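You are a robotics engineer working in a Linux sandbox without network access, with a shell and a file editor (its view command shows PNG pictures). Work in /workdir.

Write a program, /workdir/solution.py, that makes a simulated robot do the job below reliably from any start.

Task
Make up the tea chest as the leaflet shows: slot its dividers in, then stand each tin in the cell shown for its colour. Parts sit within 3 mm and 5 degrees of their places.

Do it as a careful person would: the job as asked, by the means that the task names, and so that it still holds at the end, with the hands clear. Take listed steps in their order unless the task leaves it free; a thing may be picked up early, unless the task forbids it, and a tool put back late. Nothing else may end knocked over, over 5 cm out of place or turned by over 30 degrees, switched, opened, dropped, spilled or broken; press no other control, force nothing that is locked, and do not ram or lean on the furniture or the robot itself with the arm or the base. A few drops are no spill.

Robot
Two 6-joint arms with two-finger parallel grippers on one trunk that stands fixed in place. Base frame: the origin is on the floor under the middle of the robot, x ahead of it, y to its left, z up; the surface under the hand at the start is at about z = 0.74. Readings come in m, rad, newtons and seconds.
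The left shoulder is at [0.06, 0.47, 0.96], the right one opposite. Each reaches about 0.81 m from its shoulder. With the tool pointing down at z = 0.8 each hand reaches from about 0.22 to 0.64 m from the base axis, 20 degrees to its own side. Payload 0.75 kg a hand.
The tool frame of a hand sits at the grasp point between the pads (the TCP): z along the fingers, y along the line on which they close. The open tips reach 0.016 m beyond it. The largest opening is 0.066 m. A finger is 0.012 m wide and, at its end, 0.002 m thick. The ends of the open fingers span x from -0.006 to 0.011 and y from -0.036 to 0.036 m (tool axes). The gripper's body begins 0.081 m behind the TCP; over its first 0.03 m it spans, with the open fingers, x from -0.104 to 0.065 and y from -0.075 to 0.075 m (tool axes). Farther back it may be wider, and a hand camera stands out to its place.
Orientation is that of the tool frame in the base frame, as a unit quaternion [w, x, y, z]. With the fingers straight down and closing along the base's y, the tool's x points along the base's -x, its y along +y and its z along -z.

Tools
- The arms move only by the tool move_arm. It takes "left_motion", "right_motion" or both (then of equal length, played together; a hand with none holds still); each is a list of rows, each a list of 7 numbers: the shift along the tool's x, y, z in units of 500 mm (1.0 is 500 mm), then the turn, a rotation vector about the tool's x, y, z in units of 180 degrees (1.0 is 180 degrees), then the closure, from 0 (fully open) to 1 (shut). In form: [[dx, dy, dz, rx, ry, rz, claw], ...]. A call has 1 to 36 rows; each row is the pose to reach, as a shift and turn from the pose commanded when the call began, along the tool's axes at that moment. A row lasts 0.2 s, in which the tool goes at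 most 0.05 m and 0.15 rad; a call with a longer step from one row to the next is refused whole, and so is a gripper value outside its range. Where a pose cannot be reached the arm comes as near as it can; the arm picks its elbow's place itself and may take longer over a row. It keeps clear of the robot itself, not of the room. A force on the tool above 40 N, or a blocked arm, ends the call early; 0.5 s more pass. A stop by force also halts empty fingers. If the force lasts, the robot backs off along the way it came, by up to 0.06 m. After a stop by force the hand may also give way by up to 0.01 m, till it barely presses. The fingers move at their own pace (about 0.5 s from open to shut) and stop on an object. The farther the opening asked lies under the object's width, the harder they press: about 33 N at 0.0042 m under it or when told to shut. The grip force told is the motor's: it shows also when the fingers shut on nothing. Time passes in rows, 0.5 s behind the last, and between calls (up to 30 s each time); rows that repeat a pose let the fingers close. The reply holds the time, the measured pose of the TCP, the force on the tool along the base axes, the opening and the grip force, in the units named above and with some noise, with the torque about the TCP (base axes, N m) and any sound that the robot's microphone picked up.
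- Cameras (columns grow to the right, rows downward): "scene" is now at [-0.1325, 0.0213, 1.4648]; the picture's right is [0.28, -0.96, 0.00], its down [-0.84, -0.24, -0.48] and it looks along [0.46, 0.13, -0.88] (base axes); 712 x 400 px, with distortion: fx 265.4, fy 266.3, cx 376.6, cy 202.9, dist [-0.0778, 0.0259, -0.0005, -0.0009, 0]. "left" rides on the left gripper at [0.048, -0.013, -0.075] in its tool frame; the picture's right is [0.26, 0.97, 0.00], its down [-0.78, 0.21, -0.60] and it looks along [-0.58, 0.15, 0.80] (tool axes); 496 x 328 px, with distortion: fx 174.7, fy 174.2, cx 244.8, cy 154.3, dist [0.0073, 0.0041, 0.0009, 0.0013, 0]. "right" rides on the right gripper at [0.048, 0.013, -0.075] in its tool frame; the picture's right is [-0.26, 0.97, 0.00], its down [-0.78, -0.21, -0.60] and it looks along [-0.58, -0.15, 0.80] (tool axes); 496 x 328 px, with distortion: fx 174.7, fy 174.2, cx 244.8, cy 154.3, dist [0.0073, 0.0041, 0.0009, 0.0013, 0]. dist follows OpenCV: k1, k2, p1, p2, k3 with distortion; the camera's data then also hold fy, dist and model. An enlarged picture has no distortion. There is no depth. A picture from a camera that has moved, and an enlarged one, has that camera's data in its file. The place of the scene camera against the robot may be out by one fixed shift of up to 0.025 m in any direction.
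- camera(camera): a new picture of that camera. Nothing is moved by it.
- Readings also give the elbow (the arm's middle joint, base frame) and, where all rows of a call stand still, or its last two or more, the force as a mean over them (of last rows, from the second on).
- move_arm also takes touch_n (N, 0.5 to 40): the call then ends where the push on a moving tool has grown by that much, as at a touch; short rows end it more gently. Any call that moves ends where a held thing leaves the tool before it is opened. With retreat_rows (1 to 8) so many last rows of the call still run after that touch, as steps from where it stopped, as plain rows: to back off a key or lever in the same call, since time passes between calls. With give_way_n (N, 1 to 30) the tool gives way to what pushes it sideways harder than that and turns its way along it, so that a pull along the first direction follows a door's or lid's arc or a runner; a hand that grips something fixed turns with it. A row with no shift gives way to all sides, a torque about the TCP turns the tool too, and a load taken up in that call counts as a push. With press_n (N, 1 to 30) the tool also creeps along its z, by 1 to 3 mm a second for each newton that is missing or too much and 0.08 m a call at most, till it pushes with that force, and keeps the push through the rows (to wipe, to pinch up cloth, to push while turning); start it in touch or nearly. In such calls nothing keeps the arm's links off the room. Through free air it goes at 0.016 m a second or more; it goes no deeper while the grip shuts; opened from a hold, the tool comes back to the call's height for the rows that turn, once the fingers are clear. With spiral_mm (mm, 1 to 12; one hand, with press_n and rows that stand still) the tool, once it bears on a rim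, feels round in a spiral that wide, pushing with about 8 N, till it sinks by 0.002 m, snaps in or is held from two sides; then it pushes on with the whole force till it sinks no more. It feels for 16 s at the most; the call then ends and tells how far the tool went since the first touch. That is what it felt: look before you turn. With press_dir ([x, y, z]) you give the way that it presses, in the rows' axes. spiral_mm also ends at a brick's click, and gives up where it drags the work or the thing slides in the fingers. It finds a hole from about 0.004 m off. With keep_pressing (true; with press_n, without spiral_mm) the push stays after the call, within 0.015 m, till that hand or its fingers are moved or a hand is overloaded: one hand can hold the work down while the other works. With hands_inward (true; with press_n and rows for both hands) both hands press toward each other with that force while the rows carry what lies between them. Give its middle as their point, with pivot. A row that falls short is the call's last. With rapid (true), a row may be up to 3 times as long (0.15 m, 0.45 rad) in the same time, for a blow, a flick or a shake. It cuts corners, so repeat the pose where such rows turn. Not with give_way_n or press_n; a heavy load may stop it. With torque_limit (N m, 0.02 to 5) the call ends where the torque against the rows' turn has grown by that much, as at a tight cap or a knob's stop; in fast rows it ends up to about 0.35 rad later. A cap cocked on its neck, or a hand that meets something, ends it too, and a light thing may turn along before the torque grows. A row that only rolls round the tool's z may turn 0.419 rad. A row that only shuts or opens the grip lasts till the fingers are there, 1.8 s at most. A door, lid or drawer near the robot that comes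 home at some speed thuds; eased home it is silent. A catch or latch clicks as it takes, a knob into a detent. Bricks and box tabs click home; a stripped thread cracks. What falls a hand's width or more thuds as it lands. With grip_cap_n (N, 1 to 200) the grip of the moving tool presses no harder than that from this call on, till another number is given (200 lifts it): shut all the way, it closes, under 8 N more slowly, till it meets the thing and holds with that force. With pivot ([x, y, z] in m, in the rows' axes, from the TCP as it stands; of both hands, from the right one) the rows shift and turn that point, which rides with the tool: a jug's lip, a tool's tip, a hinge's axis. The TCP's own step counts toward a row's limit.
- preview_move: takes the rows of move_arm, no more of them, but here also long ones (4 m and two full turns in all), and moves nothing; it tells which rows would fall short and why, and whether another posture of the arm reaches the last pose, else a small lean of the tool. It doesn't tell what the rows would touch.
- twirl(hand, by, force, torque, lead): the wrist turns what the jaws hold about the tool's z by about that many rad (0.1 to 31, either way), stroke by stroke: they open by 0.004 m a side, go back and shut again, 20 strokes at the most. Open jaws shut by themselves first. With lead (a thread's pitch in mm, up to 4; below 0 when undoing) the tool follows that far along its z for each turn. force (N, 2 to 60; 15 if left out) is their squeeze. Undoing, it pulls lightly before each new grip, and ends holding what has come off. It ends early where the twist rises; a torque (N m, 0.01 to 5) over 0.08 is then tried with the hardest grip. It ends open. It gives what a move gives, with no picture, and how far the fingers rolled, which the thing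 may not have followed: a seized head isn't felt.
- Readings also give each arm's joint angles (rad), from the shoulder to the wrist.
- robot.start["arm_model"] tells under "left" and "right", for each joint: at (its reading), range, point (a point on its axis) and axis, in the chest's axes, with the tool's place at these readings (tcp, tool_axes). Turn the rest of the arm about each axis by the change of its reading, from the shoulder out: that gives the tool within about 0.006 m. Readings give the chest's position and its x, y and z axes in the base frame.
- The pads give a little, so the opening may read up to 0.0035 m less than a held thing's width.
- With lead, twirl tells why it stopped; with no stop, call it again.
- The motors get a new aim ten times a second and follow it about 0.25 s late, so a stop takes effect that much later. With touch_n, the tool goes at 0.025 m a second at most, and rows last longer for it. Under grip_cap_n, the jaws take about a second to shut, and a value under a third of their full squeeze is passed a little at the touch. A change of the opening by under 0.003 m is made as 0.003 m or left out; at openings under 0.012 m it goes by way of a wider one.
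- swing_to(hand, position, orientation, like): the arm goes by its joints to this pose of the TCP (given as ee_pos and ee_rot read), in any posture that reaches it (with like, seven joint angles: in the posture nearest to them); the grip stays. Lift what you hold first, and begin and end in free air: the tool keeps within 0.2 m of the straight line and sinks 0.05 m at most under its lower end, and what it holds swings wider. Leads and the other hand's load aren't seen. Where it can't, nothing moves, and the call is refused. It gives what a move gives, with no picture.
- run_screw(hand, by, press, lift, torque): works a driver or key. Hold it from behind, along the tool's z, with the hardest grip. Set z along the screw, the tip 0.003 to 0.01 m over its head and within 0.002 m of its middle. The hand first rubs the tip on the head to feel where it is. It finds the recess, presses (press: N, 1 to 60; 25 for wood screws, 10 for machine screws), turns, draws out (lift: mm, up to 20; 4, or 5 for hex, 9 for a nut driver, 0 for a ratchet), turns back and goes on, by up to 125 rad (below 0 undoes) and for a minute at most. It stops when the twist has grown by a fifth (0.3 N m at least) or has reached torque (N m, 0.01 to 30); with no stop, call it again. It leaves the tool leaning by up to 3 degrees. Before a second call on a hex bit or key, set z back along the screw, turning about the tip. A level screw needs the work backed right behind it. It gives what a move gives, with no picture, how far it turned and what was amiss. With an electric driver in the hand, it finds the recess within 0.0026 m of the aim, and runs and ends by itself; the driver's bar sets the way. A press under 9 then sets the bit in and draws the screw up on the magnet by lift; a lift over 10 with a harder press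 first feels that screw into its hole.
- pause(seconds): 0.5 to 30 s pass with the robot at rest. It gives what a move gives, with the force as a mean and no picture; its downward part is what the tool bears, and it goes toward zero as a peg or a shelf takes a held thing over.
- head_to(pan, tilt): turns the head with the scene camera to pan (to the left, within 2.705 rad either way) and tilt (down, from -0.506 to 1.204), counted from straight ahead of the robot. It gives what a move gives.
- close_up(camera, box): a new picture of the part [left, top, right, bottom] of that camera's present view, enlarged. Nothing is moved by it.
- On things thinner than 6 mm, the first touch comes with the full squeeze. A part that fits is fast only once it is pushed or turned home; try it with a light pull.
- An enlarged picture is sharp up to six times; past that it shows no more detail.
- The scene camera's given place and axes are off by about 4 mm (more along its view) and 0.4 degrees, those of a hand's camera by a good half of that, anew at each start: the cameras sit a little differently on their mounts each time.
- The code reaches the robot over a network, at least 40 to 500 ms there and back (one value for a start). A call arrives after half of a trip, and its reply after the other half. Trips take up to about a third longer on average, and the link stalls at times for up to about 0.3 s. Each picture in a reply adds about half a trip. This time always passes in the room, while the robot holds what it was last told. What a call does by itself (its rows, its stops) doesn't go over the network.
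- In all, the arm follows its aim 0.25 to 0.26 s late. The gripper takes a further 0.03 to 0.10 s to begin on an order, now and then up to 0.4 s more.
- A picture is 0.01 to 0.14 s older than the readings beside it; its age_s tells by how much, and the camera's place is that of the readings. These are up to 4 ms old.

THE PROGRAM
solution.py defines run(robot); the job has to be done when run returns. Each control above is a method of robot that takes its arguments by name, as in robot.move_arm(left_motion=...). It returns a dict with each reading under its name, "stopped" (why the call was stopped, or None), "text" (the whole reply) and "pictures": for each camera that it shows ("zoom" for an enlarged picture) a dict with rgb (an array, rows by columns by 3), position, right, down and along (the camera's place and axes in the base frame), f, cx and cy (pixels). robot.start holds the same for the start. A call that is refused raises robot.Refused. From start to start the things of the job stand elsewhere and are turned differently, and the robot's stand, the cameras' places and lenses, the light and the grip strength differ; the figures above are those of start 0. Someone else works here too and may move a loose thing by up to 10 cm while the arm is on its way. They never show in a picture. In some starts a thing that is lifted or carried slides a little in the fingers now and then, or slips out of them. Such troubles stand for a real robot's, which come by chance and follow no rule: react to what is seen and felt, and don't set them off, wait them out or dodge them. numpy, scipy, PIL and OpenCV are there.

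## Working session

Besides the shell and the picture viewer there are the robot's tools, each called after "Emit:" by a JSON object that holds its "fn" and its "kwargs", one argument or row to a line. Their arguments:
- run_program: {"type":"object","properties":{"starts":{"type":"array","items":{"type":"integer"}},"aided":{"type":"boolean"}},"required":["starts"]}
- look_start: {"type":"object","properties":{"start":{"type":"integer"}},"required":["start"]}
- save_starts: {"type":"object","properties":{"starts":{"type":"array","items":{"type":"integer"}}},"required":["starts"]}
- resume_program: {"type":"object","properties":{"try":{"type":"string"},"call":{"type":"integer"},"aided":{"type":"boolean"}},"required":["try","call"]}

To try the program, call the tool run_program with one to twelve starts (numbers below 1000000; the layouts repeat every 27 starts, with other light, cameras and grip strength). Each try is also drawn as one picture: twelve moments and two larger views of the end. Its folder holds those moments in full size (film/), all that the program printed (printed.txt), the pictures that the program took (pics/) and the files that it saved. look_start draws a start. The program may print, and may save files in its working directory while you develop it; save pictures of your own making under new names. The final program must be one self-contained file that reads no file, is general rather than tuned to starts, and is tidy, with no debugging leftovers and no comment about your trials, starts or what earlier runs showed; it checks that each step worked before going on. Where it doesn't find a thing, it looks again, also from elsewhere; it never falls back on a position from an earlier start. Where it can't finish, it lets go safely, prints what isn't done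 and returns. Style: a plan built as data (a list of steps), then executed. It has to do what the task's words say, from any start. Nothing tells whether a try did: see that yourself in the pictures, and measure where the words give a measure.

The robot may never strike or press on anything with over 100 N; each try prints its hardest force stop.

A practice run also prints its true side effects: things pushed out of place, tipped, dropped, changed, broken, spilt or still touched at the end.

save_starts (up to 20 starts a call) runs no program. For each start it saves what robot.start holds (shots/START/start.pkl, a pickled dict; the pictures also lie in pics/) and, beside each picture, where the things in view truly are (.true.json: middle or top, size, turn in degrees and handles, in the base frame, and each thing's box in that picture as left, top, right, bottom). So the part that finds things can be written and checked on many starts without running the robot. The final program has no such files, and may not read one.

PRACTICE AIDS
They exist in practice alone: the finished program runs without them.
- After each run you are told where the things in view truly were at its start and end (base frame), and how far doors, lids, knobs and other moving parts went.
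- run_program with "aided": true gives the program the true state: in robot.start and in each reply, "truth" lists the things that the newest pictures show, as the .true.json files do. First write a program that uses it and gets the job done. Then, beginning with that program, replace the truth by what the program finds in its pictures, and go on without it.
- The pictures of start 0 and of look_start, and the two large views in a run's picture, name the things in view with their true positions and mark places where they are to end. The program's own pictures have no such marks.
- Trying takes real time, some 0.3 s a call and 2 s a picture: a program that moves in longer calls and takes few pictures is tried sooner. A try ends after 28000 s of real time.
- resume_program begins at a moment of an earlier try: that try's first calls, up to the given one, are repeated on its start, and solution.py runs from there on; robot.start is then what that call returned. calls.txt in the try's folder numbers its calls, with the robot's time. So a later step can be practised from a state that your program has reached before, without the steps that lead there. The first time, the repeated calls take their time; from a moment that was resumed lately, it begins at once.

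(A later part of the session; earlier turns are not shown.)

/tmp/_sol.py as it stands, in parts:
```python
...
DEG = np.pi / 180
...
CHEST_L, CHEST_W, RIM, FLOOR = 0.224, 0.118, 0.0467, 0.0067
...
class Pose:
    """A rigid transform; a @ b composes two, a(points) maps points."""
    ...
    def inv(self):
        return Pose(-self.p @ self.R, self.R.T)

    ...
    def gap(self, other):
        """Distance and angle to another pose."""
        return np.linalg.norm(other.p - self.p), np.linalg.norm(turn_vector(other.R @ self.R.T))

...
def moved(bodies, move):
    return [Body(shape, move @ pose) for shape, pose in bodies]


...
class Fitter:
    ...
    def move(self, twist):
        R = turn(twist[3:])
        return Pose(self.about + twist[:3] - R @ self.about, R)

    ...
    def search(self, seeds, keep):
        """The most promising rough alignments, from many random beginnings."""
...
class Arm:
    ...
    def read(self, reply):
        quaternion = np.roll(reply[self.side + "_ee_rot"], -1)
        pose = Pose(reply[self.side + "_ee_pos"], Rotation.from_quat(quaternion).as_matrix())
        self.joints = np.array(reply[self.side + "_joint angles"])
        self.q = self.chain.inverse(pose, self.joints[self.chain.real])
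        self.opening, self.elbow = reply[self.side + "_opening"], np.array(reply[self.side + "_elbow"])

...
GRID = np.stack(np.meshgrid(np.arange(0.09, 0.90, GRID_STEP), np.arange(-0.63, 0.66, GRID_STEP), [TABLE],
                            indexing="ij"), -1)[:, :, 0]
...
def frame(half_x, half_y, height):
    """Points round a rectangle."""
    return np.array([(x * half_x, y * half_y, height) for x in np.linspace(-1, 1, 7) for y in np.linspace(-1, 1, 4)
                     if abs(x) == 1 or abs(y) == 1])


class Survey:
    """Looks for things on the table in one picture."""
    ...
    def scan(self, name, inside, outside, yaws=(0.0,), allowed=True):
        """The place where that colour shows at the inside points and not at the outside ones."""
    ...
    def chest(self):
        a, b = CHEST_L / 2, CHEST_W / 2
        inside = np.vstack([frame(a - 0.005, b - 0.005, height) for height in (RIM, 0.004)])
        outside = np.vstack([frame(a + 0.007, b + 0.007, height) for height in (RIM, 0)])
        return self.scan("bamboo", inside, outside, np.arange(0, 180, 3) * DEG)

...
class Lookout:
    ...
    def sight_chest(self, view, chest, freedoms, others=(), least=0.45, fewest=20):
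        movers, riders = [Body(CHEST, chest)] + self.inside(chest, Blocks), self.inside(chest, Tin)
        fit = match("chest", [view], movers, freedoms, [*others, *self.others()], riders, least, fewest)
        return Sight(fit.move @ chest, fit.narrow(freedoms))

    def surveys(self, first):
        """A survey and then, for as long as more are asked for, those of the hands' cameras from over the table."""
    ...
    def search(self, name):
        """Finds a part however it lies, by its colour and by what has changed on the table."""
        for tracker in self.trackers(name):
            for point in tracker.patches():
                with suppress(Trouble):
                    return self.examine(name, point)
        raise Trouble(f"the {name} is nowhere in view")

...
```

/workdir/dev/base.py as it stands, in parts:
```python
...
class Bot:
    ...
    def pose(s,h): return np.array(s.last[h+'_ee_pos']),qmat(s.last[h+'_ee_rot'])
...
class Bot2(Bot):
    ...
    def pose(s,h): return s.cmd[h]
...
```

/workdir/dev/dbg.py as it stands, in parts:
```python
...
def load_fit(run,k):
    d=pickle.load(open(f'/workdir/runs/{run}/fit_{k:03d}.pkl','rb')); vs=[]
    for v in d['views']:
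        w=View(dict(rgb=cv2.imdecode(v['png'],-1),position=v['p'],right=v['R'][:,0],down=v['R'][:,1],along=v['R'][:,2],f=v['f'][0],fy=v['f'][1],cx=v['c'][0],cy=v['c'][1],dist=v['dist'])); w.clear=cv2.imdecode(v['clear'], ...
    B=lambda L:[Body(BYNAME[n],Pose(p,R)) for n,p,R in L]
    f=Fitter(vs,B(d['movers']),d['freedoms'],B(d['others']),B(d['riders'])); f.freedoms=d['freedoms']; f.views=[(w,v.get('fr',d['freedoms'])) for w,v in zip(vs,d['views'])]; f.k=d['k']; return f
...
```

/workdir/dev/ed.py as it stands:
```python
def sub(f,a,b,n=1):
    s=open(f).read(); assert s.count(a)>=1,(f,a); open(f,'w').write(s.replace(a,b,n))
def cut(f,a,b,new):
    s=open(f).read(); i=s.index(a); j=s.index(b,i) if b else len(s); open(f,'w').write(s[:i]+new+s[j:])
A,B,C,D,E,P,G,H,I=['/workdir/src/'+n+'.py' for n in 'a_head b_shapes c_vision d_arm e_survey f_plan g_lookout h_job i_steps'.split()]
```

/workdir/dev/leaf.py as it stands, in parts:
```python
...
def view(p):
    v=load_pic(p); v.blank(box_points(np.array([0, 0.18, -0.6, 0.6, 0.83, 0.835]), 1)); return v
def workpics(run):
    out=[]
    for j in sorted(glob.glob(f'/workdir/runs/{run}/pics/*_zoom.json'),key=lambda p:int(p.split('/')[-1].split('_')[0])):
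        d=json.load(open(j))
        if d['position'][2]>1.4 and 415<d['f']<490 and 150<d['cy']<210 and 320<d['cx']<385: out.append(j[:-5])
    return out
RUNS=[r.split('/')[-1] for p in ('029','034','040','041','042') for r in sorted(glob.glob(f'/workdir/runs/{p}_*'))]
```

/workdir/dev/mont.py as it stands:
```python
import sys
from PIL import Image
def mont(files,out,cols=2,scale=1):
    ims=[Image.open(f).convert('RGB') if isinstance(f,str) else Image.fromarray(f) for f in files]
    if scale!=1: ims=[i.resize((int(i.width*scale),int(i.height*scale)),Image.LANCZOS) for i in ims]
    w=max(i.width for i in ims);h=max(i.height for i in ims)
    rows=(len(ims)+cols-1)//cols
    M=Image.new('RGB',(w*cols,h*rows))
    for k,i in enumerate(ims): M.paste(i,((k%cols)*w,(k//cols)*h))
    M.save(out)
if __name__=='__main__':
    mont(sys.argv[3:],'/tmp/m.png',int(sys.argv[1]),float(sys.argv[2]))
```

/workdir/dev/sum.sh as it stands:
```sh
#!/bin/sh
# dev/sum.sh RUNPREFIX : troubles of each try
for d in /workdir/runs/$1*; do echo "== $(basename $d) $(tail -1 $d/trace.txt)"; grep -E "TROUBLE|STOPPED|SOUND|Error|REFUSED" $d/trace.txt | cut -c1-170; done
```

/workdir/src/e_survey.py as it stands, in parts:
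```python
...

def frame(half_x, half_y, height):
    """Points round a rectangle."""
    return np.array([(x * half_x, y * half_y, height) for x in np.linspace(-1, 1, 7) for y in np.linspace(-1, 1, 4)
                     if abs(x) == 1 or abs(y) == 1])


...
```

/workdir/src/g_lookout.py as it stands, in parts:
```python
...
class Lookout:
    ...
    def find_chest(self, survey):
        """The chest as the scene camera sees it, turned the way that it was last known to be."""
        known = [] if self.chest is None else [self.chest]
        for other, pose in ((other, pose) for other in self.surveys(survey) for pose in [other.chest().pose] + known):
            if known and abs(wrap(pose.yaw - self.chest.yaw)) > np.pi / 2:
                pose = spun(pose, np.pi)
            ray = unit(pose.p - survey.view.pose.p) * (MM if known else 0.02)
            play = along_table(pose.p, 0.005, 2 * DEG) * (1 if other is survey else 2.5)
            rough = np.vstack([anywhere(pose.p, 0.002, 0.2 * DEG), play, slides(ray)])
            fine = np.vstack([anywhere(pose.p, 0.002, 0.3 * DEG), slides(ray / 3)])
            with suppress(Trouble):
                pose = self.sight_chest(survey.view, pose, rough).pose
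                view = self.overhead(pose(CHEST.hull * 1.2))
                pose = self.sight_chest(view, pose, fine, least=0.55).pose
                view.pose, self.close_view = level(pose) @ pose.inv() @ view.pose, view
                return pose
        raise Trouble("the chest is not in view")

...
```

Emit:
{"fn": "run_program", "kwargs": {
  "starts": [108,111,115,119,124,130],
  "aided": true
}}

```text
start 108: the program crashed; ended at 178 s after 65 calls; force stops 0; side effects: none; picture: runs/043_start108/film.png
truly, at the start (base frame, m): bamboo tea chest middle [0.495, -0.028, 0.763], turned -151.0 degrees; long divider middle [0.41, 0.225, 0.766], turned -80.0 degrees; short divider middle [0.304, 0.207, 0.766], turned -80.0 degrees; short divider middle [0.339, 0.213, 0.766], turned -80.0 degrees; short divider middle [0.375, 0.219, 0.766], turned -80.0 degrees; green tea tin middle [0.436, -0.351, 0.773], turned -174.0 degrees; yellow tea tin middle [0.519, -0.306, 0.773], turned -1.0 degrees; red tea tin middle [0.312, -0.043, 0.773], turned 151.0 degrees; cream tea tin middle [0.603, -0.284, 0.773], turned -53.0 degrees; blue tea tin middle [0.278, -0.222, 0.773], turned -49.0 degrees; black tea tin middle [0.371, -0.192, 0.773], turned 81.0 degrees; orange tea tin middle [0.379, -0.269, 0.773], turned -56.0 degrees; purple tea tin middle [0.276, -0.309, 0.773], turned -129.0 degrees; divider stand middle [0.357, 0.216, 0.749], turned -80.0 degrees
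truly, at the end (base frame, m): bamboo tea chest middle [0.447, 0.035, 0.763], turned -161.0 degrees; long divider middle [0.41, 0.225, 0.766], turned -80.0 degrees; short divider middle [0.304, 0.207, 0.766], turned -80.0 degrees; short divider middle [0.339, 0.213, 0.766], turned -80.0 degrees; short divider middle [0.375, 0.219, 0.766], turned -80.0 degrees; green tea tin middle [0.436, -0.351, 0.773], turned -174.0 degrees; yellow tea tin middle [0.519, -0.306, 0.773], turned -1.0 degrees; red tea tin middle [0.312, -0.043, 0.773], turned 151.0 degrees; cream tea tin middle [0.603, -0.284, 0.773], turned -53.0 degrees; blue tea tin middle [0.278, -0.222, 0.773], turned -49.0 degrees; black tea tin middle [0.371, -0.192, 0.773], turned 81.0 degrees; orange tea tin middle [0.379, -0.269, 0.773], turned -56.0 degrees; purple tea tin middle [0.276, -0.309, 0.773], turned -129.0 degrees

start 111: the program crashed; ended at 114 s after 48 calls; force stops 0; side effects: none; picture: runs/043_start111/film.png
truly, at the start (base frame, m): bamboo tea chest middle [0.338, 0.09, 0.763], turned 80.0 degrees; long divider middle [0.505, 0.427, 0.766], turned -86.0 degrees; short divider middle [0.398, 0.419, 0.766], turned -86.0 degrees; short divider middle [0.434, 0.422, 0.766], turned -86.0 degrees; short divider middle [0.47, 0.425, 0.766], turned -86.0 degrees; green tea tin middle [0.481, 0.103, 0.773], turned -115.0 degrees; yellow tea tin middle [0.403, -0.371, 0.773], turned 23.0 degrees; red tea tin middle [0.511, -0.109, 0.773], turned -9.0 degrees; cream tea tin middle [0.319, -0.157, 0.773], turned 112.0 degrees; blue tea tin middle [0.504, 0.02, 0.773], turned 94.0 degrees; black tea tin middle [0.427, -0.152, 0.773], turned 51.0 degrees; orange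 tea tin middle [0.286, -0.347, 0.773], turned -151.0 degrees; purple tea tin middle [0.549, -0.183, 0.773], turned 12.0 degrees; divider stand middle [0.452, 0.423, 0.749], turned -86.0 degrees
truly, at the end (base frame, m): bamboo tea chest middle [0.338, 0.09, 0.763], turned 80.0 degrees; long divider middle [0.505, 0.427, 0.766], turned -86.0 degrees; short divider middle [0.398, 0.419, 0.766], turned -86.0 degrees; short divider middle [0.434, 0.422, 0.766], turned -86.0 degrees; short divider middle [0.47, 0.425, 0.766], turned -86.0 degrees; green tea tin middle [0.481, 0.103, 0.773], turned -115.0 degrees; yellow tea tin middle [0.403, -0.371, 0.773], turned 23.0 degrees; red tea tin middle [0.511, -0.109, 0.773], turned -9.0 degrees; cream tea tin middle [0.319, -0.157, 0.773], turned 112.0 degrees; blue tea tin middle [0.504, 0.02, 0.773], turned 94.0 degrees; black tea tin middle [0.427, -0.152, 0.773], turned 51.0 degrees; orange tea tin middle [0.286, -0.347, 0.773], turned -151.0 degrees; purple tea tin middle [0.549, -0.183, 0.773], turned 12.0 degrees; black roller middle [0.31, -0.76, 0.752], turned -90.0 degrees; divider stand middle [0.452, 0.423, 0.749], turned -86.0 degrees; rusty roller middle [0.41, -0.77, 0.752], turned -90.0 degrees

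start 115: the program crashed; ended at 141 s after 59 calls; force stops 0; side effects: none; picture: runs/043_start115/film.png
truly, at the start (base frame, m): bamboo tea chest middle [0.444, 0.002, 0.763], turned 96.0 degrees; long divider middle [0.489, 0.286, 0.766], turned -94.0 degrees; short divider middle [0.381, 0.292, 0.766], turned -94.0 degrees; short divider middle [0.417, 0.29, 0.766], turned -94.0 degrees; short divider middle [0.453, 0.288, 0.766], turned -94.0 degrees; green tea tin middle [0.491, -0.473, 0.773], turned -96.0 degrees; yellow tea tin middle [0.424, -0.228, 0.773], turned -92.0 degrees; red tea tin middle [0.308, -0.2, 0.773], turned 70.0 degrees; cream tea tin middle [0.346, -0.367, 0.773], turned 57.0 degrees; blue tea tin middle [0.303, 0.086, 0.773], turned 70.0 degrees; black tea tin middle [0.578, -0.005, 0.773], turned -39.0 degrees; orange tea tin middle [0.511, -0.227, 0.773], turned -26.0 degrees; purple tea tin middle [0.526, -0.323, 0.773], turned -34.0 degrees; divider stand middle [0.435, 0.289, 0.749], turned -94.0 degrees
truly, at the end (base frame, m): bamboo tea chest middle [0.416, 0.014, 0.763], turned 80.0 degrees; long divider middle [0.489, 0.286, 0.766], turned -94.0 degrees; short divider middle [0.381, 0.292, 0.766], turned -94.0 degrees; short divider middle [0.417, 0.29, 0.766], turned -94.0 degrees; short divider middle [0.453, 0.288, 0.766], turned -94.0 degrees; green tea tin middle [0.491, -0.473, 0.773], turned -96.0 degrees; yellow tea tin middle [0.424, -0.228, 0.773], turned -92.0 degrees; red tea tin middle [0.308, -0.2, 0.773], turned 70.0 degrees; cream tea tin middle [0.346, -0.367, 0.773], turned 57.0 degrees; blue tea tin middle [0.303, 0.086, 0.773], turned 70.0 degrees; black tea tin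 middle [0.578, -0.005, 0.773], turned -39.0 degrees; orange tea tin middle [0.511, -0.227, 0.773], turned -26.0 degrees; purple tea tin middle [0.526, -0.323, 0.773], turned -34.0 degrees

start 119: the program crashed; ended at 136 s after 59 calls; force stops 0; side effects: none; picture: runs/043_start119/film.png
truly, at the start (base frame, m): bamboo tea chest middle [0.427, -0.034, 0.763], turned -84.0 degrees; long divider middle [0.564, 0.344, 0.766], turned -57.0 degrees; short divider middle [0.473, 0.285, 0.766], turned -57.0 degrees; short divider middle [0.504, 0.305, 0.766], turned -57.0 degrees; short divider middle [0.534, 0.324, 0.766], turned -57.0 degrees; green tea tin middle [0.601, -0.185, 0.773], turned -18.0 degrees; yellow tea tin middle [0.603, -0.059, 0.773], turned -71.0 degrees; red tea tin middle [0.562, -0.282, 0.773], turned -140.0 degrees; cream tea tin middle [0.308, -0.302, 0.773], turned 125.0 degrees; blue tea tin middle [0.573, 0.09, 0.773], turned 53.0 degrees; black tea tin middle [0.429, -0.293, 0.773], turned 32.0 degrees; orange tea tin middle [0.357, -0.198, 0.773], turned -81.0 degrees; purple tea tin middle [0.399, -0.462, 0.773], turned 116.0 degrees; divider stand middle [0.519, 0.315, 0.749], turned -57.0 degrees; leaflet middle [0.777, -0.047, 0.873], turned -91.0 degrees
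truly, at the end (base frame, m): bamboo tea chest middle [0.404, -0.009, 0.763], turned -108.0 degrees; long divider middle [0.564, 0.344, 0.766], turned -57.0 degrees; short divider middle [0.473, 0.285, 0.766], turned -57.0 degrees; short divider middle [0.504, 0.305, 0.766], turned -57.0 degrees; short divider middle [0.534, 0.324, 0.766], turned -57.0 degrees; green tea tin middle [0.601, -0.185, 0.773], turned -18.0 degrees; yellow tea tin middle [0.603, -0.059, 0.773], turned -71.0 degrees; red tea tin middle [0.562, -0.282, 0.773], turned -140.0 degrees; cream tea tin middle [0.308, -0.302, 0.773], turned 125.0 degrees; blue tea tin middle [0.573, 0.09, 0.773], turned 53.0 degrees; black tea tin middle [0.429, -0.293, 0.773], turned 32.0 degrees; orange tea tin middle [0.357, -0.198, 0.773], turned -81.0 degrees; purple tea tin middle [0.399, -0.462, 0.773], turned 116.0 degrees

start 124: the program crashed; ended at 134 s after 48 calls; force stops 0; side effects: none; picture: runs/043_start124/film.png
truly, at the start (base frame, m): bamboo tea chest middle [0.347, 0.047, 0.763], turned -92.0 degrees; long divider middle [0.498, 0.326, 0.766], turned -102.0 degrees; short divider middle [0.393, 0.348, 0.766], turned -102.0 degrees; short divider middle [0.428, 0.341, 0.766], turned -102.0 degrees; short divider middle [0.463, 0.333, 0.766], turned -102.0 degrees; green tea tin middle [0.501, -0.143, 0.773], turned 152.0 degrees; yellow tea tin middle [0.276, -0.193, 0.773], turned 22.0 degrees; red tea tin middle [0.678, -0.239, 0.773], turned -7.0 degrees; cream tea tin middle [0.407, -0.165, 0.773], turned -55.0 degrees; blue tea tin middle [0.563, -0.013, 0.773], turned -4.0 degrees; black tea tin middle [0.49, 0.12, 0.773], turned -107.0 degrees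; orange tea tin middle [0.524, -0.396, 0.773], turned 66.0 degrees; purple tea tin middle [0.354, -0.328, 0.773], turned -140.0 degrees; divider stand middle [0.446, 0.337, 0.749], turned -102.0 degrees
truly, at the end (base frame, m): bamboo tea chest middle [0.347, 0.047, 0.763], turned -92.0 degrees; long divider middle [0.498, 0.326, 0.766], turned -102.0 degrees; short divider middle [0.393, 0.348, 0.766], turned -102.0 degrees; short divider middle [0.428, 0.341, 0.766], turned -102.0 degrees; short divider middle [0.463, 0.333, 0.766], turned -102.0 degrees; green tea tin middle [0.501, -0.143, 0.773], turned 152.0 degrees; yellow tea tin middle [0.276, -0.193, 0.773], turned 22.0 degrees; red tea tin middle [0.678, -0.239, 0.773], turned -7.0 degrees; cream tea tin middle [0.407, -0.165, 0.773], turned -55.0 degrees; blue tea tin middle [0.563, -0.013, 0.773], turned -4.0 degrees; black tea tin middle [0.49, 0.12, 0.773], turned -107.0 degrees; orange tea tin middle [0.524, -0.396, 0.773], turned 66.0 degrees; purple tea tin middle [0.354, -0.328, 0.773], turned -140.0 degrees; black roller middle [0.31, -0.81, 0.752], turned -90.0 degrees; divider stand middle [0.446, 0.337, 0.749], turned -102.0 degrees

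start 130: the program crashed; ended at 136 s after 62 calls; force stops 0; side effects: none; picture: runs/043_start130/film.png
truly, at the start (base frame, m): bamboo tea chest middle [0.457, 0.08, 0.763], turned -20.0 degrees; long divider middle [0.428, 0.298, 0.766], turned -60.0 degrees; short divider middle [0.334, 0.245, 0.766], turned -60.0 degrees; short divider middle [0.366, 0.263, 0.766], turned -60.0 degrees; short divider middle [0.397, 0.281, 0.766], turned -60.0 degrees; green tea tin middle [0.47, -0.069, 0.773], turned 49.0 degrees; yellow tea tin middle [0.33, -0.245, 0.773], turned -60.0 degrees; red tea tin middle [0.596, -0.299, 0.773], turned -93.0 degrees; cream tea tin middle [0.414, -0.254, 0.773], turned -154.0 degrees; blue tea tin middle [0.409, -0.455, 0.773], turned 167.0 degrees; black tea tin middle [0.378, -0.127, 0.773], turned -43.0 degrees; orange tea tin middle [0.28, -0.098, 0.773], turned 158.0 degrees; purple tea tin middle [0.425, -0.362, 0.773], turned -1.0 degrees; divider stand middle [0.381, 0.272, 0.749], turned -60.0 degrees
truly, at the end (base frame, m): bamboo tea chest middle [0.453, 0.078, 0.763], turned -6.0 degrees; long divider middle [0.428, 0.298, 0.766], turned -60.0 degrees; short divider middle [0.334, 0.245, 0.766], turned -60.0 degrees; short divider middle [0.366, 0.263, 0.766], turned -60.0 degrees; short divider middle [0.397, 0.281, 0.766], turned -60.0 degrees; green tea tin middle [0.47, -0.069, 0.773], turned 49.0 degrees; yellow tea tin middle [0.33, -0.245, 0.773], turned -60.0 degrees; red tea tin middle [0.596, -0.299, 0.773], turned -93.0 degrees; cream tea tin middle [0.414, -0.254, 0.773], turned -154.0 degrees; blue tea tin middle [0.409, -0.455, 0.773], turned 167.0 degrees; black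 tea tin middle [0.378, -0.127, 0.773], turned -43.0 degrees; orange tea tin middle [0.28, -0.098, 0.773], turned 158.0 degrees; purple tea tin middle [0.425, -0.362, 0.773], turned -1.0 degrees
```

```bash
cd /workdir && dev/sum.sh 043 | uniq | head -30; for s in 108 111 115 119 124 130; do echo == $s; grep -E "SABOTAGE|scan (bamboo|ink|walnut)|errs" runs/043_start$s/trace.txt | head -14 | cut -c1-170; cat runs/043_start$s/printed.txt | head -3; done
```

```text
== 043_start108 [65 176s] END real 129
== 043_start111 [48 112s] END real 88
== 043_start115 [59 139s] END real 109
== 043_start119 [59 134s] END real 105
== 043_start124 [48 130s] END real 94
== 043_start130 [62 135s] END real 104
== 108
[7 14s]     scan bamboo 0.45 [513.  -9.] 27
[7 14s] SABOTAGE chest true [513.  -9. 740.] 26.999999999999993
[10 25s]     scan bamboo 0.38 [474. -24.] 21
[30 84s]     scan bamboo 0.44 [495. -27.] 27
[33 84s]     scan ink 0.94 [693.  33.] -100
[33 84s] SABOTAGE leaflet true [693.  33. 740.] -100.0
[36 98s]     scan ink 0.48 [693.  24.] -100
[37 98s]     scan bamboo 0.44 [495. -27.] 27
[39 98s]     scan ink 0.94 [693.  33.] -100
[39 98s]     scan walnut 0.69 [357. 219.] -80
[39 98s] SABOTAGE stand true [357. 219. 740.] -80.00000000000003
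[42 112s]     scan walnut 0.2 [357. 219.] -80
[45 120s]     scan walnut 0.24 [357. 213.] -80
[48 136s]     scan walnut 0.48 [357. 216.] -80
== 111
[7 14s]     scan bamboo 0.48 [351.  93.] 81
[7 14s] SABOTAGE chest true [351.  93. 740.] 81.0
[10 24s]     scan bamboo 0.39 [336.  72.] 81
[30 81s]     scan bamboo 0.47 [333.  90.] 81
[33 81s]     scan ink 0.95 [636. 153.] -90
[33 81s] SABOTAGE leaflet true [636. 153. 740.] -90.0
[36 92s]     scan ink 0.53 [630. 153.] -90
[37 92s]     scan bamboo 0.48 [333.  90.] 81
[39 92s]     scan ink 0.96 [636. 153.] -90
[39 92s]     scan walnut 0.75 [453. 420.] -88
[39 92s] SABOTAGE stand true [453. 420. 740.] -87.99999999999999
[42 104s]     scan walnut 0.26 [ 861. -567.] 28
[45 112s]     scan walnut 0.56 [453. 423.] -88
[45 112s]    errs {'chest': (6,), 'red': (8,), 'purple': (11,), 'orange': (13,), 'blue': (7,), 'cream': (9,), 'yellow': (14,), 'black': (10,), 'green': (6,), 'stand': (1,
== 115
[7 15s]     scan bamboo 0.52 [453.  15.] 96
[7 15s] SABOTAGE chest true [453.  15. 740.] 96.0
[10 26s]     scan bamboo 0.53 [441.   3.] 96
[30 82s]     scan bamboo 0.5 [447.   6.] 96
[33 82s]     scan ink 0.94 [663. 117.] -92
[33 82s] SABOTAGE leaflet true [663. 117. 740.] -92.5
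[36 94s]     scan ink 0.4 [663. 111.] -92
[37 94s]     scan bamboo 0.51 [447.   6.] 96
[39 94s]     scan ink 0.94 [663. 117.] -92
[39 94s]     scan walnut 0.68 [435. 291.] -92
[39 94s] SABOTAGE stand true [435. 291. 740.] -91.99999999999999
[42 107s]     scan walnut 0.43 [435. 294.] -92
[42 107s]    errs {'chest': (4,), 'blue': (5,), 'cream': (6,), 'green': (7,), 'red': (4,), 'orange': (7,), 'yellow': (6,), 'purple': (7,), 'black': (5,), 'long': (6,)}
[43 107s]     scan bamboo 0.51 [447.   6.] 96
== 119
[7 14s]     scan bamboo 0.52 [429. -21.] 96
[7 14s] SABOTAGE chest true [429. -21. 740.] 96.0
[10 24s]     scan bamboo 0.55 [426. -36.] 99
[30 78s]     scan bamboo 0.52 [429. -33.] 96
[33 78s]     scan ink 0.92 [693. -45.] -92
[33 78s] SABOTAGE leaflet true [693. -45. 740.] -92.5
[36 90s]     scan ink 0.5 [687. -57.] -90
[37 90s]     scan bamboo 0.52 [429. -33.] 96
[39 90s]     scan ink 0.92 [693. -45.] -92
[39 90s]     scan walnut 0.5 [516. 309.] -56
[39 90s] SABOTAGE stand true [516. 309. 740.] -55.999999999999986
[42 102s]     scan walnut 0.52 [525. 315.] -56
[42 102s]    errs {'chest': (4,), 'red': (2,), 'green': (3,), 'black': (2,), 'purple': (3,), 'cream': (1,), 'orange': (3,), 'blue': (6,), 'yellow': (3,), 'long': (6,)}
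[43 102s]     scan bamboo 0.51 [429. -33.] 96
== 124
[7 16s]     scan bamboo 0.5 [360.  42.] 87
[7 16s] SABOTAGE chest true [360.  42. 740.] 87.0
[10 28s]     scan bamboo 0.39 [345.  48.] 90
[30 92s]     scan bamboo 0.49 [348.  45.] 87
[33 92s]     scan ink 0.94 [702. 114.] -88
[33 92s] SABOTAGE leaflet true [702. 114. 740.] -87.5
[36 107s]     scan ink 0.39 [ 849. -432.] -90
[39 116s]     scan ink 0.8 [702. 108.] -88
[40 116s]     scan bamboo 0.49 [348.  42.] 87
[42 116s]     scan ink 0.94 [699. 114.] -88
[42 116s]     scan walnut 0.71 [447. 330.] -104
[42 116s] SABOTAGE stand true [447. 330. 740.] -104.0
[45 130s]     scan walnut 0.38 [450. 330.] -104
[45 130s]    errs {'chest': (5,), 'cream': (6,), 'orange': (8,), 'green': (6,), 'red': (8,), 'yellow': (3,), 'blue': (6,), 'purple': (6,), 'black': (5,), 'stand': (8,), '
== 130
[7 13s]     scan bamboo 0.47 [462.  81.] 159
[7 13s] SABOTAGE chest true [462.  81. 740.] 159.0
[10 22s]     scan bamboo 0.33 [444. 105.] 153
[30 76s]     scan bamboo 0.46 [459.  78.] 162
[33 76s]     scan ink 0.95 [699. -42.] -90
[33 76s] SABOTAGE leaflet true [699. -42. 740.] -90.0
[36 86s]     scan ink 0.45 [696. -60.] -88
[37 86s]     scan bamboo 0.47 [459.  78.] 162
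[39 86s]     scan ink 0.95 [699. -42.] -90
[39 86s]     scan walnut 0.71 [384. 273.] -60
[39 86s] SABOTAGE stand true [384. 273. 740.] -59.99999999999999
[42 98s]     scan walnut 0.18 [393. 255.] -60
[45 105s]     scan walnut 0.32 [384. 270.] -60
[45 105s]    errs {'chest': (2,), 'green': (4,), 'black': (3,), 'red': (4,), 'cream': (4,), 'blue': (4,), 'orange': (3,), 'yellow': (3,), 'purple': (3,), 'long': (3,)}
```

```bash
cd /workdir && cat dev/leaf.py | head -60; ls -t /tmp/*.py | head -8; cat dev/dbg.py | head -50
```

```text
import sys; sys.path.insert(0,'/workdir/dev')
from dbg import *
def leafpics(run):
    out=[]
    for j in sorted(glob.glob(f'/workdir/runs/{run}/pics/*_zoom.json'),key=lambda p:int(p.split('/')[-1].split('_')[0])):
        d=json.load(open(j))
        if d['position'][2]>1.4 and 520<d['f']<660 and 325<d['cy']<400 and 340<d['cx']<430: out.append(j[:-5])
    return out
def view(p):
    v=load_pic(p); v.blank(box_points(np.array([0, 0.18, -0.6, 0.6, 0.83, 0.835]), 1)); return v
def workpics(run):
    out=[]
    for j in sorted(glob.glob(f'/workdir/runs/{run}/pics/*_zoom.json'),key=lambda p:int(p.split('/')[-1].split('_')[0])):
        d=json.load(open(j))
        if d['position'][2]>1.4 and 415<d['f']<490 and 150<d['cy']<210 and 320<d['cx']<385: out.append(j[:-5])
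    return out
RUNS=[r.split('/')[-1] for p in ('029','034','040','041','042') for r in sorted(glob.glob(f'/workdir/runs/{p}_*'))]
/tmp/_sol.py
/tmp/l5.py
/tmp/l4.py
/tmp/e43.py
/tmp/l3.py
/tmp/l2.py
/tmp/l1.py
/tmp/r25c.py
import sys,glob,pickle,json,os
import numpy as np, cv2
sys.path.insert(0,'/workdir/dev')
from mont import mont
np.set_printoptions(precision=2,suppress=True,linewidth=200)
_src=''.join(open(f).read() for f in sorted(glob.glob('/workdir/src/*.py')))
open('/tmp/_sol.py','w').write(_src)
exec(compile(_src,'/tmp/_sol.py','exec'))
def qpose(r,h):
    q=r[h+'_ee_rot']; return Pose(r[h+'_ee_pos'],Rotation.from_quat([q[1],q[2],q[3],q[0]]).as_matrix())
def overlay(v,movers,others=(),sc=2,im=None,col=(0,255,0),gamma=1):
    if im is None:
        im=(255*(cv2.resize(v.rgb,None,fx=sc,fy=sc,interpolation=cv2.INTER_CUBIC)/255)**gamma).astype(np.uint8)
        cs,_=cv2.findContours(cv2.resize(v.clear,None,fx=sc,fy=sc,interpolation=cv2.INTER_NEAREST),cv2.RETR_LIST,cv2.CHAIN_APPROX_NONE)
        cv2.drawContours(im,cs,-1,(255,0,255),1)
    if len(movers):
        for u in visible_edges(v,movers,others,3.0)[1]:
            cv2.circle(im,(int(((u[0]+.5)*sc-.5)*8),int(((u[1]+.5)*sc-.5)*8)),6,col,-1,cv2.LINE_AA,3)
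    return im

def truth_bodies(truth):
    out={}
    k=0
    for t in truth:
        n=t['name'];c=t['centre'];y=t['yaw']*DEG
        if 'chest' in n: out['chest']=Body(CHEST,on_table(*c[:2],y))
        elif 'stand' in n: out['stand']=Body(STAND,on_table(*c[:2],y))
        elif 'long' in n: out['long']=Body(LONG,on_table(*c[:2],y,c[2]-.76))
        elif 'short' in n: out[f'short{k}']=Body(SHORT,on_table(*c[:2],y,c[2]-.76));k+=1
        elif 'tin' in n and n.split()[0] in TINS: out[n.split()[0]]=Body(TINS[n.split()[0]],on_table(*c[:2]))
    return out

BYNAME=dict(TINS, chest=CHEST, stand=STAND, long=LONG, short=SHORT, plate=PLATE.shape, leaflet=LEAFLET)
def load_fit(run,k):
    d=pickle.load(open(f'/workdir/runs/{run}/fit_{k:03d}.pkl','rb')); vs=[]
    for v in d['views']:
        w=View(dict(rgb=cv2.imdecode(v['png'],-1),position=v['p'],right=v['R'][:,0],down=v['R'][:,1],along=v['R'][:,2],f=v['f'][0],fy=v['f'][1],cx=v['c'][0],cy=v['c'][1],dist=v['dist'])); w.clear=cv2.imdecode(v['clear'],-1); vs.append(w)
    B=lambda L:[Body(BYNAME[n],Pose(p,R)) for n,p,R in L]
    f=Fitter(vs,B(d['movers']),d['freedoms'],B(d['others']),B(d['riders'])); f.freedoms=d['freedoms']; f.views=[(w,v.get('fr',d['freedoms'])) for w,v in zip(vs,d['views'])]; f.k=d['k']; return f
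def load_pic(p):
    j=json.load(open(p+'.json')); j['rgb']=cv2.imread(p+'.png')[...,::-1].copy(); return View(j)
```

```bash
cd /workdir && cat /tmp/l5.py; cat /tmp/l4.py | head -50
```

```text
exec(open('/workdir/dev/leaf.py').read())
ims=[]
for run in ['041_start23','029_start32','040_start88','034_start61','029_start28','041_start18']:
    ws=workpics(run); ls=leafpics(run)
    f=Survey(view(ls[0])).leaflet()
    s=Survey(view(ws[0])); c=s.chest(); im=s.view.rgb.copy()
    a, b = CHEST_L / 2, CHEST_W / 2
    inside = np.vstack([frame(a - 0.005, b - 0.005, height) for height in (RIM, 0.004)]); outside = np.vstack([frame(a + 0.007, b + 0.007, height) for height in (RIM, 0)])
    c2=s.scan("bamboo", inside, outside, np.arange(0, 180, 3) * DEG,np.linalg.norm(GRID-c.pose.p,axis=2)>.03)
    for u in s.view.project(c2.pose(frame(a,b,RIM))): cv2.circle(im,tuple(u.astype(int).tolist()),2,(255,0,255),-1)
    allowed = LEAFLET.distance(f.pose.inv()(GRID.reshape(-1, 3))).reshape(GRID.shape[:2]) > 0.018
    for col,cc in (('black',(0,255,0)),('cream',(0,255,255))):
        t=s.tin(col,allowed); t2=s.tin(col,allowed&(np.linalg.norm(GRID-t.pose.p,axis=2)>.045))
        u=tuple(s.view.project(t2.pose(Tin.centre)).astype(int).tolist()); cv2.circle(im,u,8,cc,1); cv2.putText(im,'%.2f/%.2f'%(t2.score,t.score),u,0,.45,cc)
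    ims.append(im)
mont(ims,'/tmp/m.png',2,1)
exec(open('/workdir/dev/leaf.py').read())
rows=[]
for run in RUNS:
    ws=workpics(run); ls=leafpics(run)
    if not ws: print(run,'none'); continue
    s=Survey(view(ls[0])); f=s.leaflet(); lm=s.layout(f.pose)[1]
    s=Survey(view(ws[0])); c=s.chest()
    a, b = CHEST_L / 2, CHEST_W / 2
    inside = np.vstack([frame(a - 0.005, b - 0.005, height) for height in (RIM, 0.004)]); outside = np.vstack([frame(a + 0.007, b + 0.007, height) for height in (RIM, 0)])
    c2=s.scan("bamboo", inside, outside, np.arange(0, 180, 3) * DEG,np.linalg.norm(GRID-c.pose.p,axis=2)>.03)
    allowed = LEAFLET.distance(f.pose.inv()(GRID.reshape(-1, 3))).reshape(GRID.shape[:2]) > 0.018
    tm=[]
    for col in TINS:
        t=s.tin(col,allowed); t2=s.tin(col,allowed&(np.linalg.norm(GRID-t.pose.p,axis=2)>.045)); tm.append((t.score-t2.score,t.score,col))
    s.view.blank(c.pose(CHEST.hull))
    st=s.stand(RACKED,np.arange(0,360,4)*DEG,True); st2=s.stand(RACKED,st.pose.yaw+np.arange(40,321,4)*DEG,True); st3=s.stand(RACKED,st.pose.yaw+np.arange(-36,37,4)*DEG,np.linalg.norm(GRID-st.pose.p,axis=2)>.02)
    rows.append((f.score,lm,c.score,c.score-c2.score,st.score,st.score-st2.score,st.score-st3.score,min(tm)[0]))
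    if min(tm)[0]<.15 or st.score-max(st2.score,st3.score)<.15 or c.score-c2.score<.1: print(run,np.array(rows[-1]),min(tm)[1:],flush=True)
R=np.array(rows); print('leaf, miss, chest, margin, stand, flip, shift, tin'); print(R.min(0),np.median(R,0),R.max(0),sep='\n')
```

```bash
cd /workdir && cat > /tmp/l6.py <<'E'
exec(open('/workdir/dev/leaf.py').read())
def fr(hx,hy,h,nx,ny):
    return np.array([(x * hx, y * hy, h) for x in np.linspace(-1, 1, nx) for y in np.linspace(-1, 1, ny) if abs(x) == 1 or abs(y) == 1])
rows=[]
a, b = CHEST_L / 2, CHEST_W / 2
for run in RUNS[::2]:
    ws=workpics(run)
    if not ws: continue
    row=[]
    for w in (ws[0],ws[-1]):
        s=Survey(view(w)); poses=[]
        for nx,ny in ((7,4),(6,7)):
            inside = np.vstack([fr(a - 0.005, b - 0.005, h,nx,ny) for h in (RIM, 0.004)]); outside = np.vstack([fr(a + 0.007, b + 0.007, h,nx,ny) for h in (RIM, 0)])
            c=s.scan("bamboo", inside, outside, np.arange(0, 180, 3) * DEG)
            c2=s.scan("bamboo", inside, outside, np.arange(0, 180, 3) * DEG,np.linalg.norm(GRID-c.pose.p,axis=2)>.025)
            row+= [c.score,c.score-c2.score]; poses.append(c.pose)
        row.append(poses[0].gap(poses[1])[0]*1e3)
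    rows.append(row)
R=np.array(rows); print(len(R)); print(R.min(0),np.percentile(R,20,0),np.median(R,0),R.max(0),sep='\n')
E
time python /tmp/l6.py
```

```text
23
[0.44 0.05 0.44 0.1  0.   0.23 0.01 0.25 0.01 0.  ]
[0.47 0.1  0.49 0.14 0.   0.27 0.03 0.28 0.03 0.  ]
[0.52 0.15 0.55 0.15 0.   0.31 0.04 0.31 0.05 0.  ]
[ 0.68  0.19  0.61  0.18  3.    0.48  0.19  0.53  0.23 27.17]
real	0m47.467s
user	0m44.940s
sys	0m0.618s
```

```bash
cd /workdir && cat src/c_vision.py | sed -n 130,259p
```

```text
    keep = np.where(printed, face[1] == face[2], (face[1] != face[2]) & (face[0] == face[1]) & (face[2] == face[3]))
    keep &= np.abs(np.minimum(depth[1], depth[2]) - reach) < 1.5 * MM + 4 / np.abs(gain) + bulge
    expected = np.where(printed[:, None], ink, colour[2]) - colour[1]
    return points[keep], pixels[keep], normal[keep], expected[keep], printed[keep]


def edge_profiles(view, pixels, normal, expected, printed, steps):
    """How much the picture looks like the expected edge or line at each step along the normals, from 0 to 1."""
    tangent = np.c_[normal[:, 1], -normal[:, 0]]
    line = pixels[:, None] + steps[:, None] * normal[:, None]
    colour = sum(view.sample(line + k * tangent[:, None]) for k in (-1.2, 0, 1.2)) / 3
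    slope = np.gradient(colour, steps, axis=1)
    size = np.linalg.norm(slope, axis=2)
    trust = np.minimum(np.linalg.norm(expected, axis=1) * 1.5, 0.6)[:, None]
    signed = np.einsum("nsc,nc->ns", slope, unit(expected))
    tint = np.abs(slope @ unit(np.array([1.0, 0.0, -1.0])))
    raw = np.maximum(trust * signed + (1 - trust) * size, 0) + 0.5 * tint
    shown, apart = np.einsum("nsc,nc->ns", colour, unit(expected)), int(round(2 / (steps[1] - steps[0])))
    ridge = shown - np.maximum(np.roll(shown, apart, 1), np.roll(shown, -apart, 1))
    ridge[:, :apart] = ridge[:, -apart:] = 0
    raw = np.where(printed[:, None], 0.7 * np.maximum(ridge, 0), raw)
    peak = np.zeros_like(raw, bool)
    peak[:, 1:-1] = (raw[:, 1:-1] > raw[:, :-2]) & (raw[:, 1:-1] >= raw[:, 2:])
    before, after = np.roll(raw, 1, 1), np.roll(raw, -1, 1)
    place = steps + (steps[1] - steps[0]) * np.clip(
        0.5 * (before - after) / np.minimum(before + after - 2 * raw, -1e-6), -0.5, 0.5)
    contrast = raw / (colour.mean(2) + 40)
    strength = contrast ** 2 / (contrast ** 2 + 0.055 ** 2)
    return np.where(peak & view.shows(line), strength, 0), place


class Fit(namedtuple("Fit", "move score count amounts spread")):
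    """A fit's move, the share and number of edge points that show, and its freedoms' amounts and covariance."""

    def narrow(self, freedoms):
        """What doubt is left of these freedoms, which were the fit's first ones."""
        return np.linalg.cholesky(self.spread[:len(freedoms), :len(freedoms)]).T @ freedoms


def likeliest(fits):
    most = max(fit.count for fit in fits) + 1
    return np.argmax([fit.score * (fit.count / most) ** 0.5 - 0.002 * fit.amounts @ fit.amounts for fit in fits])


class Fitter:
    """Finds the rigid move, within given freedoms, that lays bodies' edges onto pictures.

    Sways, one set of rows for each view, tell what more each freedom seems to move the bodies in that view.
    """

    def __init__(self, views, movers, freedoms, others=(), riders=(), sways=None):
        self.movers, self.others, self.riders = movers, list(others), list(riders)
        self.about = movers[0].pose.p
        self.freedoms = self.centred(freedoms)
        self.views = [(view, self.centred(freedoms + sway)) for view, sway in zip(views, sways or [0] * len(views))]

    def centred(self, freedoms):
        return np.c_[freedoms[:, :3] + np.cross(freedoms[:, 3:], self.about), freedoms[:, 3:]]

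    def move(self, twist):
        R = turn(twist[3:])
        return Pose(self.about + twist[:3] - R @ self.about, R)

    def measure(self, amounts, steps, spacing, views):
        """Edge profiles round the moved bodies, and how the freedoms shift the edges along them."""
        parts = [(np.zeros((0, len(amounts))), np.zeros((0, len(steps))), np.zeros((0, len(steps))))]
        for view, freedoms in views:
            move = self.move(amounts @ freedoms)
            movers, riders = (moved(group, move) for group in (self.movers, self.riders))
            points, pixels, normal, *expected = visible_edges(view, movers, riders + self.others, spacing)
            if len(points):
                drift = freedoms[:, None, :3] + np.cross(freedoms[:, None, 3:], points - move(self.about))
                slope = ((view.project(points + 1e-3 * drift) - pixels) * normal).sum(2).T * 1e3
                parts.append((slope, *edge_profiles(view, pixels, normal, *expected, steps)))
        return [np.vstack(column) for column in zip(*parts)]

    def search(self, seeds, keep):
        """The most promising rough alignments, from many random beginnings."""
        count = len(self.freedoms)
        start, steps = np.zeros(count), np.arange(-40.0, 41.0)
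        slope, strength, _ = self.measure(start, steps, 5.0, self.views[:1])
        if len(slope) < 12:
            return [start]
        rows = np.arange(len(slope))
        amounts = np.random.default_rng(0).standard_normal((seeds, count))
        amounts[0] = 0
        products = (slope[:, :, None] * slope[:, None]).reshape(len(slope), -1)
        for blur in (4.0, 2.2, 1.2):
            mass = gaussian_filter1d(strength ** 2, blur, axis=1, mode="constant") * blur * 2.5
            pull = gaussian_filter1d(strength ** 2 * steps, blur, axis=1, mode="constant") * blur * 2.5 / (mass + 1e-9)
            for _ in range(6):
                index = np.clip(np.round(amounts @ slope.T + 40), 0, 80).astype(int)
                weight = mass[rows, index] / (mass[rows, index] + 0.3)
                normal = (weight @ products).reshape(seeds, count, count) + np.eye(count) * 4 * blur ** 2
                amounts = np.linalg.solve(normal, ((weight * pull[rows, index]) @ slope)[..., None])[..., 0]
        shifts = amounts @ slope.T
        score = np.minimum(mass, 1)[rows, np.clip(np.round(shifts + 40), 0, 80).astype(int)].mean(1)
        chosen = []
        for k in np.argsort(0.002 * (amounts ** 2).sum(1) - score):
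            if all(np.sqrt(((shifts[k] - shifts[j]) ** 2).mean()) > 1.5 for j in chosen):
                chosen.append(k)
            if len(chosen) == keep:
                break
        return amounts[chosen]

    def refine(self, amounts, widths, views):
        """Draws each edge point toward the likeliest edge near it, within ever fewer pixels."""
        count, steps = len(amounts), np.arange(-9.0, 9.1, 0.5)
        for stage in widths:
            slope, strength, place = self.measure(amounts, steps, 3.0, views)
            if len(slope) < 8:
                return Fit(self.move(amounts @ self.freedoms), 0.0, len(slope), amounts, np.eye(count))
            rows, change = np.arange(len(slope)), np.zeros(count)
            for width in stage:
                for _ in range(3):
                    miss = place - (slope @ change)[:, None]
                    liking = strength / (1 + (miss / width) ** 2) ** 2
                    best = liking.argmax(1)
                    weight = liking[rows, best] * strength[rows, best]
                    normal = slope.T @ (slope * weight[:, None]) + np.eye(count)
                    change = np.linalg.solve(normal, slope.T @ (weight * place[rows, best]) - amounts)
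            amounts = amounts + change
        score = (strength * np.exp(-0.5 * (miss / 0.9) ** 2)).max(1).mean()
        return Fit(self.move(amounts @ self.freedoms), score, len(slope), amounts, np.linalg.inv(normal))

    def run(self, seeds=150, keep=3):
        """Search in the first view, then refine in all of them."""
        starts = self.search(seeds, keep) if seeds else [np.zeros(len(self.freedoms))]
        tries = [self.refine(start, [(3, 2), (1.5, 1.2)], self.views[:1]) for start in starts]
        return self.refine(tries[likeliest(tries)].amounts, [(3, 2), (1.5, 1.0)], self.views)
```

```bash
cd /workdir && grep -n -A4 "scan bamboo" runs/040_start5[4-8]/trace.txt | grep "fit.* chest" | awk '{print $7}' | sort -n | awk '{a[NR]=$1} END{print NR,a[1],a[int(NR*.02)+1],a[int(NR*.1)],a[int(NR/2)],a[NR]}'; grep -n -A3 "scan bamboo" runs/040_start54/trace.txt | tail -20 | cut -c1-150
```

```text
215 0.68 0.71 0.74 0.83 0.94
--
1012:[539 939s]     scan bamboo 0.38 [450.  33.] 18
1013-[539 939s]   fit237 chest v1 sc 0.88 n 202 d [1.12 1.8  0.16] [ 0.04 -0.01  0.42]
1014-[540 939s]   fit238 chest v1 sc 0.78 n 812 d [1.   0.07 0.3 ] [-0.1  -0.09  0.11]
1015-[541 939s]     scan ink 0.75 [687.  30.] -98
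--
1076:[577 996s]     scan bamboo 0.37 [450.  33.] 18
1077-[577 996s]   fit251 chest v1 sc 0.89 n 179 d [1.05 1.76 0.16] [0.02 0.01 0.41]
1078-[578 996s]   fit252 chest v1 sc 0.80 n 746 d [0.72 0.1  0.15] [-0.05 -0.02  0.1 ]
1079-[579 996s]     scan ink 0.78 [687.  30.] -98
--
1145:[621 1068s]     scan bamboo 0.36 [450.  33.] 18
1146-[621 1068s]   fit265 chest v1 sc 0.90 n 166 d [1.09 1.72 0.2 ] [0.02 0.   0.44]
1147-[622 1068s]   fit266 chest v1 sc 0.77 n 670 d [0.72 0.09 0.37] [-0.08  0.07  0.12]
1148-[623 1068s]     scan ink 0.78 [687.  30.] -98
--
1207:[659 1124s]     scan bamboo 0.35 [450.  33.] 18
1208-[659 1124s]   fit279 chest v1 sc 0.90 n 151 d [1.04 1.66 0.17] [0.02 0.01 0.43]
1209-[660 1124s]   fit280 chest v1 sc 0.80 n 582 d [ 0.81 -0.05  0.87] [-0.17  0.15  0.12]
1210-[661 1124s]     scan ink 0.77 [687.  30.] -98
```

```bash
cd /workdir && cat > /tmp/l7.py <<'E'
exec(open('/workdir/dev/leaf.py').read())
import re
out=[]
for run in ['040_start54','040_start56','040_start58','040_start86','040_start91']:
    L=open(f'runs/{run}/trace.txt').read().split('\n')
    ks=[int(re.search(r'fit(\d+)',L[i+1]).group(1)) for i,l in enumerate(L) if 'scan bamboo' in l and 'chest' in L[i+1]]
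    for k in ks[1::4]:
        row=[]
        for d in (0.025,-0.035,0.053):
            res=[]; mv=None
            for kk in (k,k+1):
                f=load_fit(run,kk); c=f.movers[0].pose
                if mv is None: mv=Pose(c.R[:,0]*d)
                else: mv=new@c.inv()
                f.movers=moved(f.movers,mv); f.riders=moved(f.riders,mv); f.about=f.movers[0].pose.p
                r=f.run(); new=r.move@f.movers[0].pose; res.append(r.score)
            row+= res+[abs(c.inv()(new.p)[0])*1e3]
        print(run,k,len(f.movers)+len(f.riders),np.array(row))
E
time python /tmp/l7.py
```

```text
040_start54 11 1 [ 0.62  0.87  0.69  0.52  0.47 35.53  0.5   0.48 34.  ]
040_start54 20 1 [ 0.59  0.83  1.57  0.84  0.83  0.75  0.52  0.44 43.33]
040_start54 140 5 [ 0.88  0.8   1.38  0.57  0.55 51.56  0.6   0.56 54.36]
040_start54 181 7 [ 0.55  0.41 24.75  0.53  0.47 50.29  0.55  0.49 54.35]
040_start54 223 9 [ 0.89  0.77  1.07  0.59  0.42 35.87  0.46  0.44 54.13]
040_start54 279 13 [ 0.56  0.8   1.49  0.58  0.49 35.98  0.44  0.4  39.42]
040_start56 11 1 [ 0.7   0.8   0.61  0.53  0.4  36.37  0.49  0.44 53.57]
040_start56 51 2 [ 0.89  0.8   0.77  0.59  0.45 35.89  0.55  0.51 54.04]
040_start56 147 5 [ 0.86  0.75  0.88  0.65  0.54  3.13  0.59  0.55 54.13]
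040_start56 189 7 [ 0.85  0.76  0.59  0.52  0.35 31.01  0.54  0.52 53.66]
040_start56 231 9 [ 0.67  0.73  0.44  0.5   0.31 35.53  0.51  0.47 53.32]
040_start56 287 13 [ 0.58  0.38 22.73  0.62  0.34 36.2   0.54  0.5  53.76]
040_start58 11 1 [ 0.86  0.78  0.15  0.44  0.43 31.16  0.33  0.4  42.94]
040_start58 47 2 [ 0.89  0.76  0.28  0.43  0.43 30.19  0.38  0.41 34.18]
040_start58 147 5 [ 0.9   0.75  0.06  0.57  0.44 54.55  0.48  0.58 53.23]
040_start58 203 9 [ 0.88  0.73  0.13  0.45  0.36 30.8   0.42  0.48 52.44]
040_start58 259 13 [ 0.54  0.52 34.51  0.53  0.5  34.03  0.42  0.45 46.86]
040_start86 11 1 [ 0.86  0.84  0.21  0.48  0.53  9.18  0.37  0.39 45.23]
040_start86 47 2 [ 0.9   0.76  0.1   0.42  0.41 34.84  0.35  0.38 45.85]
040_start86 151 5 [ 0.91  0.77  0.22  0.54  0.48 53.74  0.52  0.54 52.34]
040_start86 193 7 [ 0.9   0.76  0.16  0.49  0.39 23.88  0.49  0.51 52.2 ]
040_start86 242 10 [ 0.89  0.79  0.15  0.49  0.44 24.19  0.45  0.49 52.55]
040_start86 291 13 [ 0.48  0.48 26.03  0.46  0.47 34.97  0.4   0.49 52.77]
040_start91 11 1 [ 0.76  0.79  0.8   0.55  0.42 25.1   0.47  0.45 53.61]
040_start91 51 2 [ 0.77  0.77  0.89  0.59  0.45 25.1   0.53  0.49 53.64]
040_start91 147 5 [ 0.87  0.76  0.66  0.61  0.45  9.36  0.6   0.53 53.45]
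040_start91 186 7 [ 0.89  0.71  0.67  0.59  0.43  9.67  0.62  0.49 53.71]
040_start91 228 9 [ 0.71  0.7   0.63  0.5   0.36 19.95  0.58  0.44 53.25]
040_start91 288 11 [ 0.74  0.75  0.52  0.49  0.36 22.19  0.52  0.42 57.58]
040_start91 350 13 [ 0.68  0.37 23.87  0.55  0.38 35.4   0.63  0.55 53.43]
real	1m0.768s
user	1m15.867s
sys	0m2.385s
```

```bash
cd /workdir && python - <<'E'
import sys; sys.path.insert(0,'dev')
from ed import *
sub(G,'''        for other, pose in ((other, pose) for other in self.surveys(survey) for pose in [other.chest().pose] + known):
''','''        guesses = ((other, least, pose) for other in self.surveys(survey)
                   for least, pose in product((0.64, 0.55), [other.chest().pose] + known))
        for other, least, pose in guesses:
''')
sub(G,"pose = self.sight_chest(view, pose, fine, least=0.55).pose","pose = self.sight_chest(view, pose, fine, least=least).pose")
sub(E,'''def frame(half_x, half_y, height):
    """Points round a rectangle."""
    return np.array([(x * half_x, y * half_y, height) for x in np.linspace(-1, 1, 7) for y in np.linspace(-1, 1, 4)
                     if abs(x) == 1 or abs(y) == 1])''','''def frame(half_x, half_y, height, across=4):
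    """Points round a rectangle."""
    return np.array([(x * half_x, y * half_y, height) for x in np.linspace(-1, 1, 7) for y in np.linspace(-1, 1, across)
                     if abs(x) == 1 or abs(y) == 1])''')
sub(E,"frame(a - 0.005, b - 0.005, height) for height in (RIM, 0.004)","frame(a - 0.005, b - 0.005, height, 7) for height in (RIM, 0.004)")
sub(E,"frame(a + 0.007, b + 0.007, height) for height in (RIM, 0)","frame(a + 0.007, b + 0.007, height, 7) for height in (RIM, 0)")
E
sed -i 's/((7,4),(6,7))/((7,4),(7,7))/' /tmp/l6.py; python /tmp/l6.py; awk 'length>120' src/*.py | wc -l
```

```text
23
[0.44 0.05 0.43 0.1  0.   0.23 0.01 0.26 0.01 0.  ]
[0.47 0.1  0.48 0.13 0.   0.27 0.03 0.29 0.03 0.  ]
[0.52 0.15 0.54 0.15 0.   0.31 0.04 0.32 0.05 0.  ]
[ 0.68  0.19  0.62  0.18  3.    0.48  0.19  0.52  0.22 27.17]
0
```

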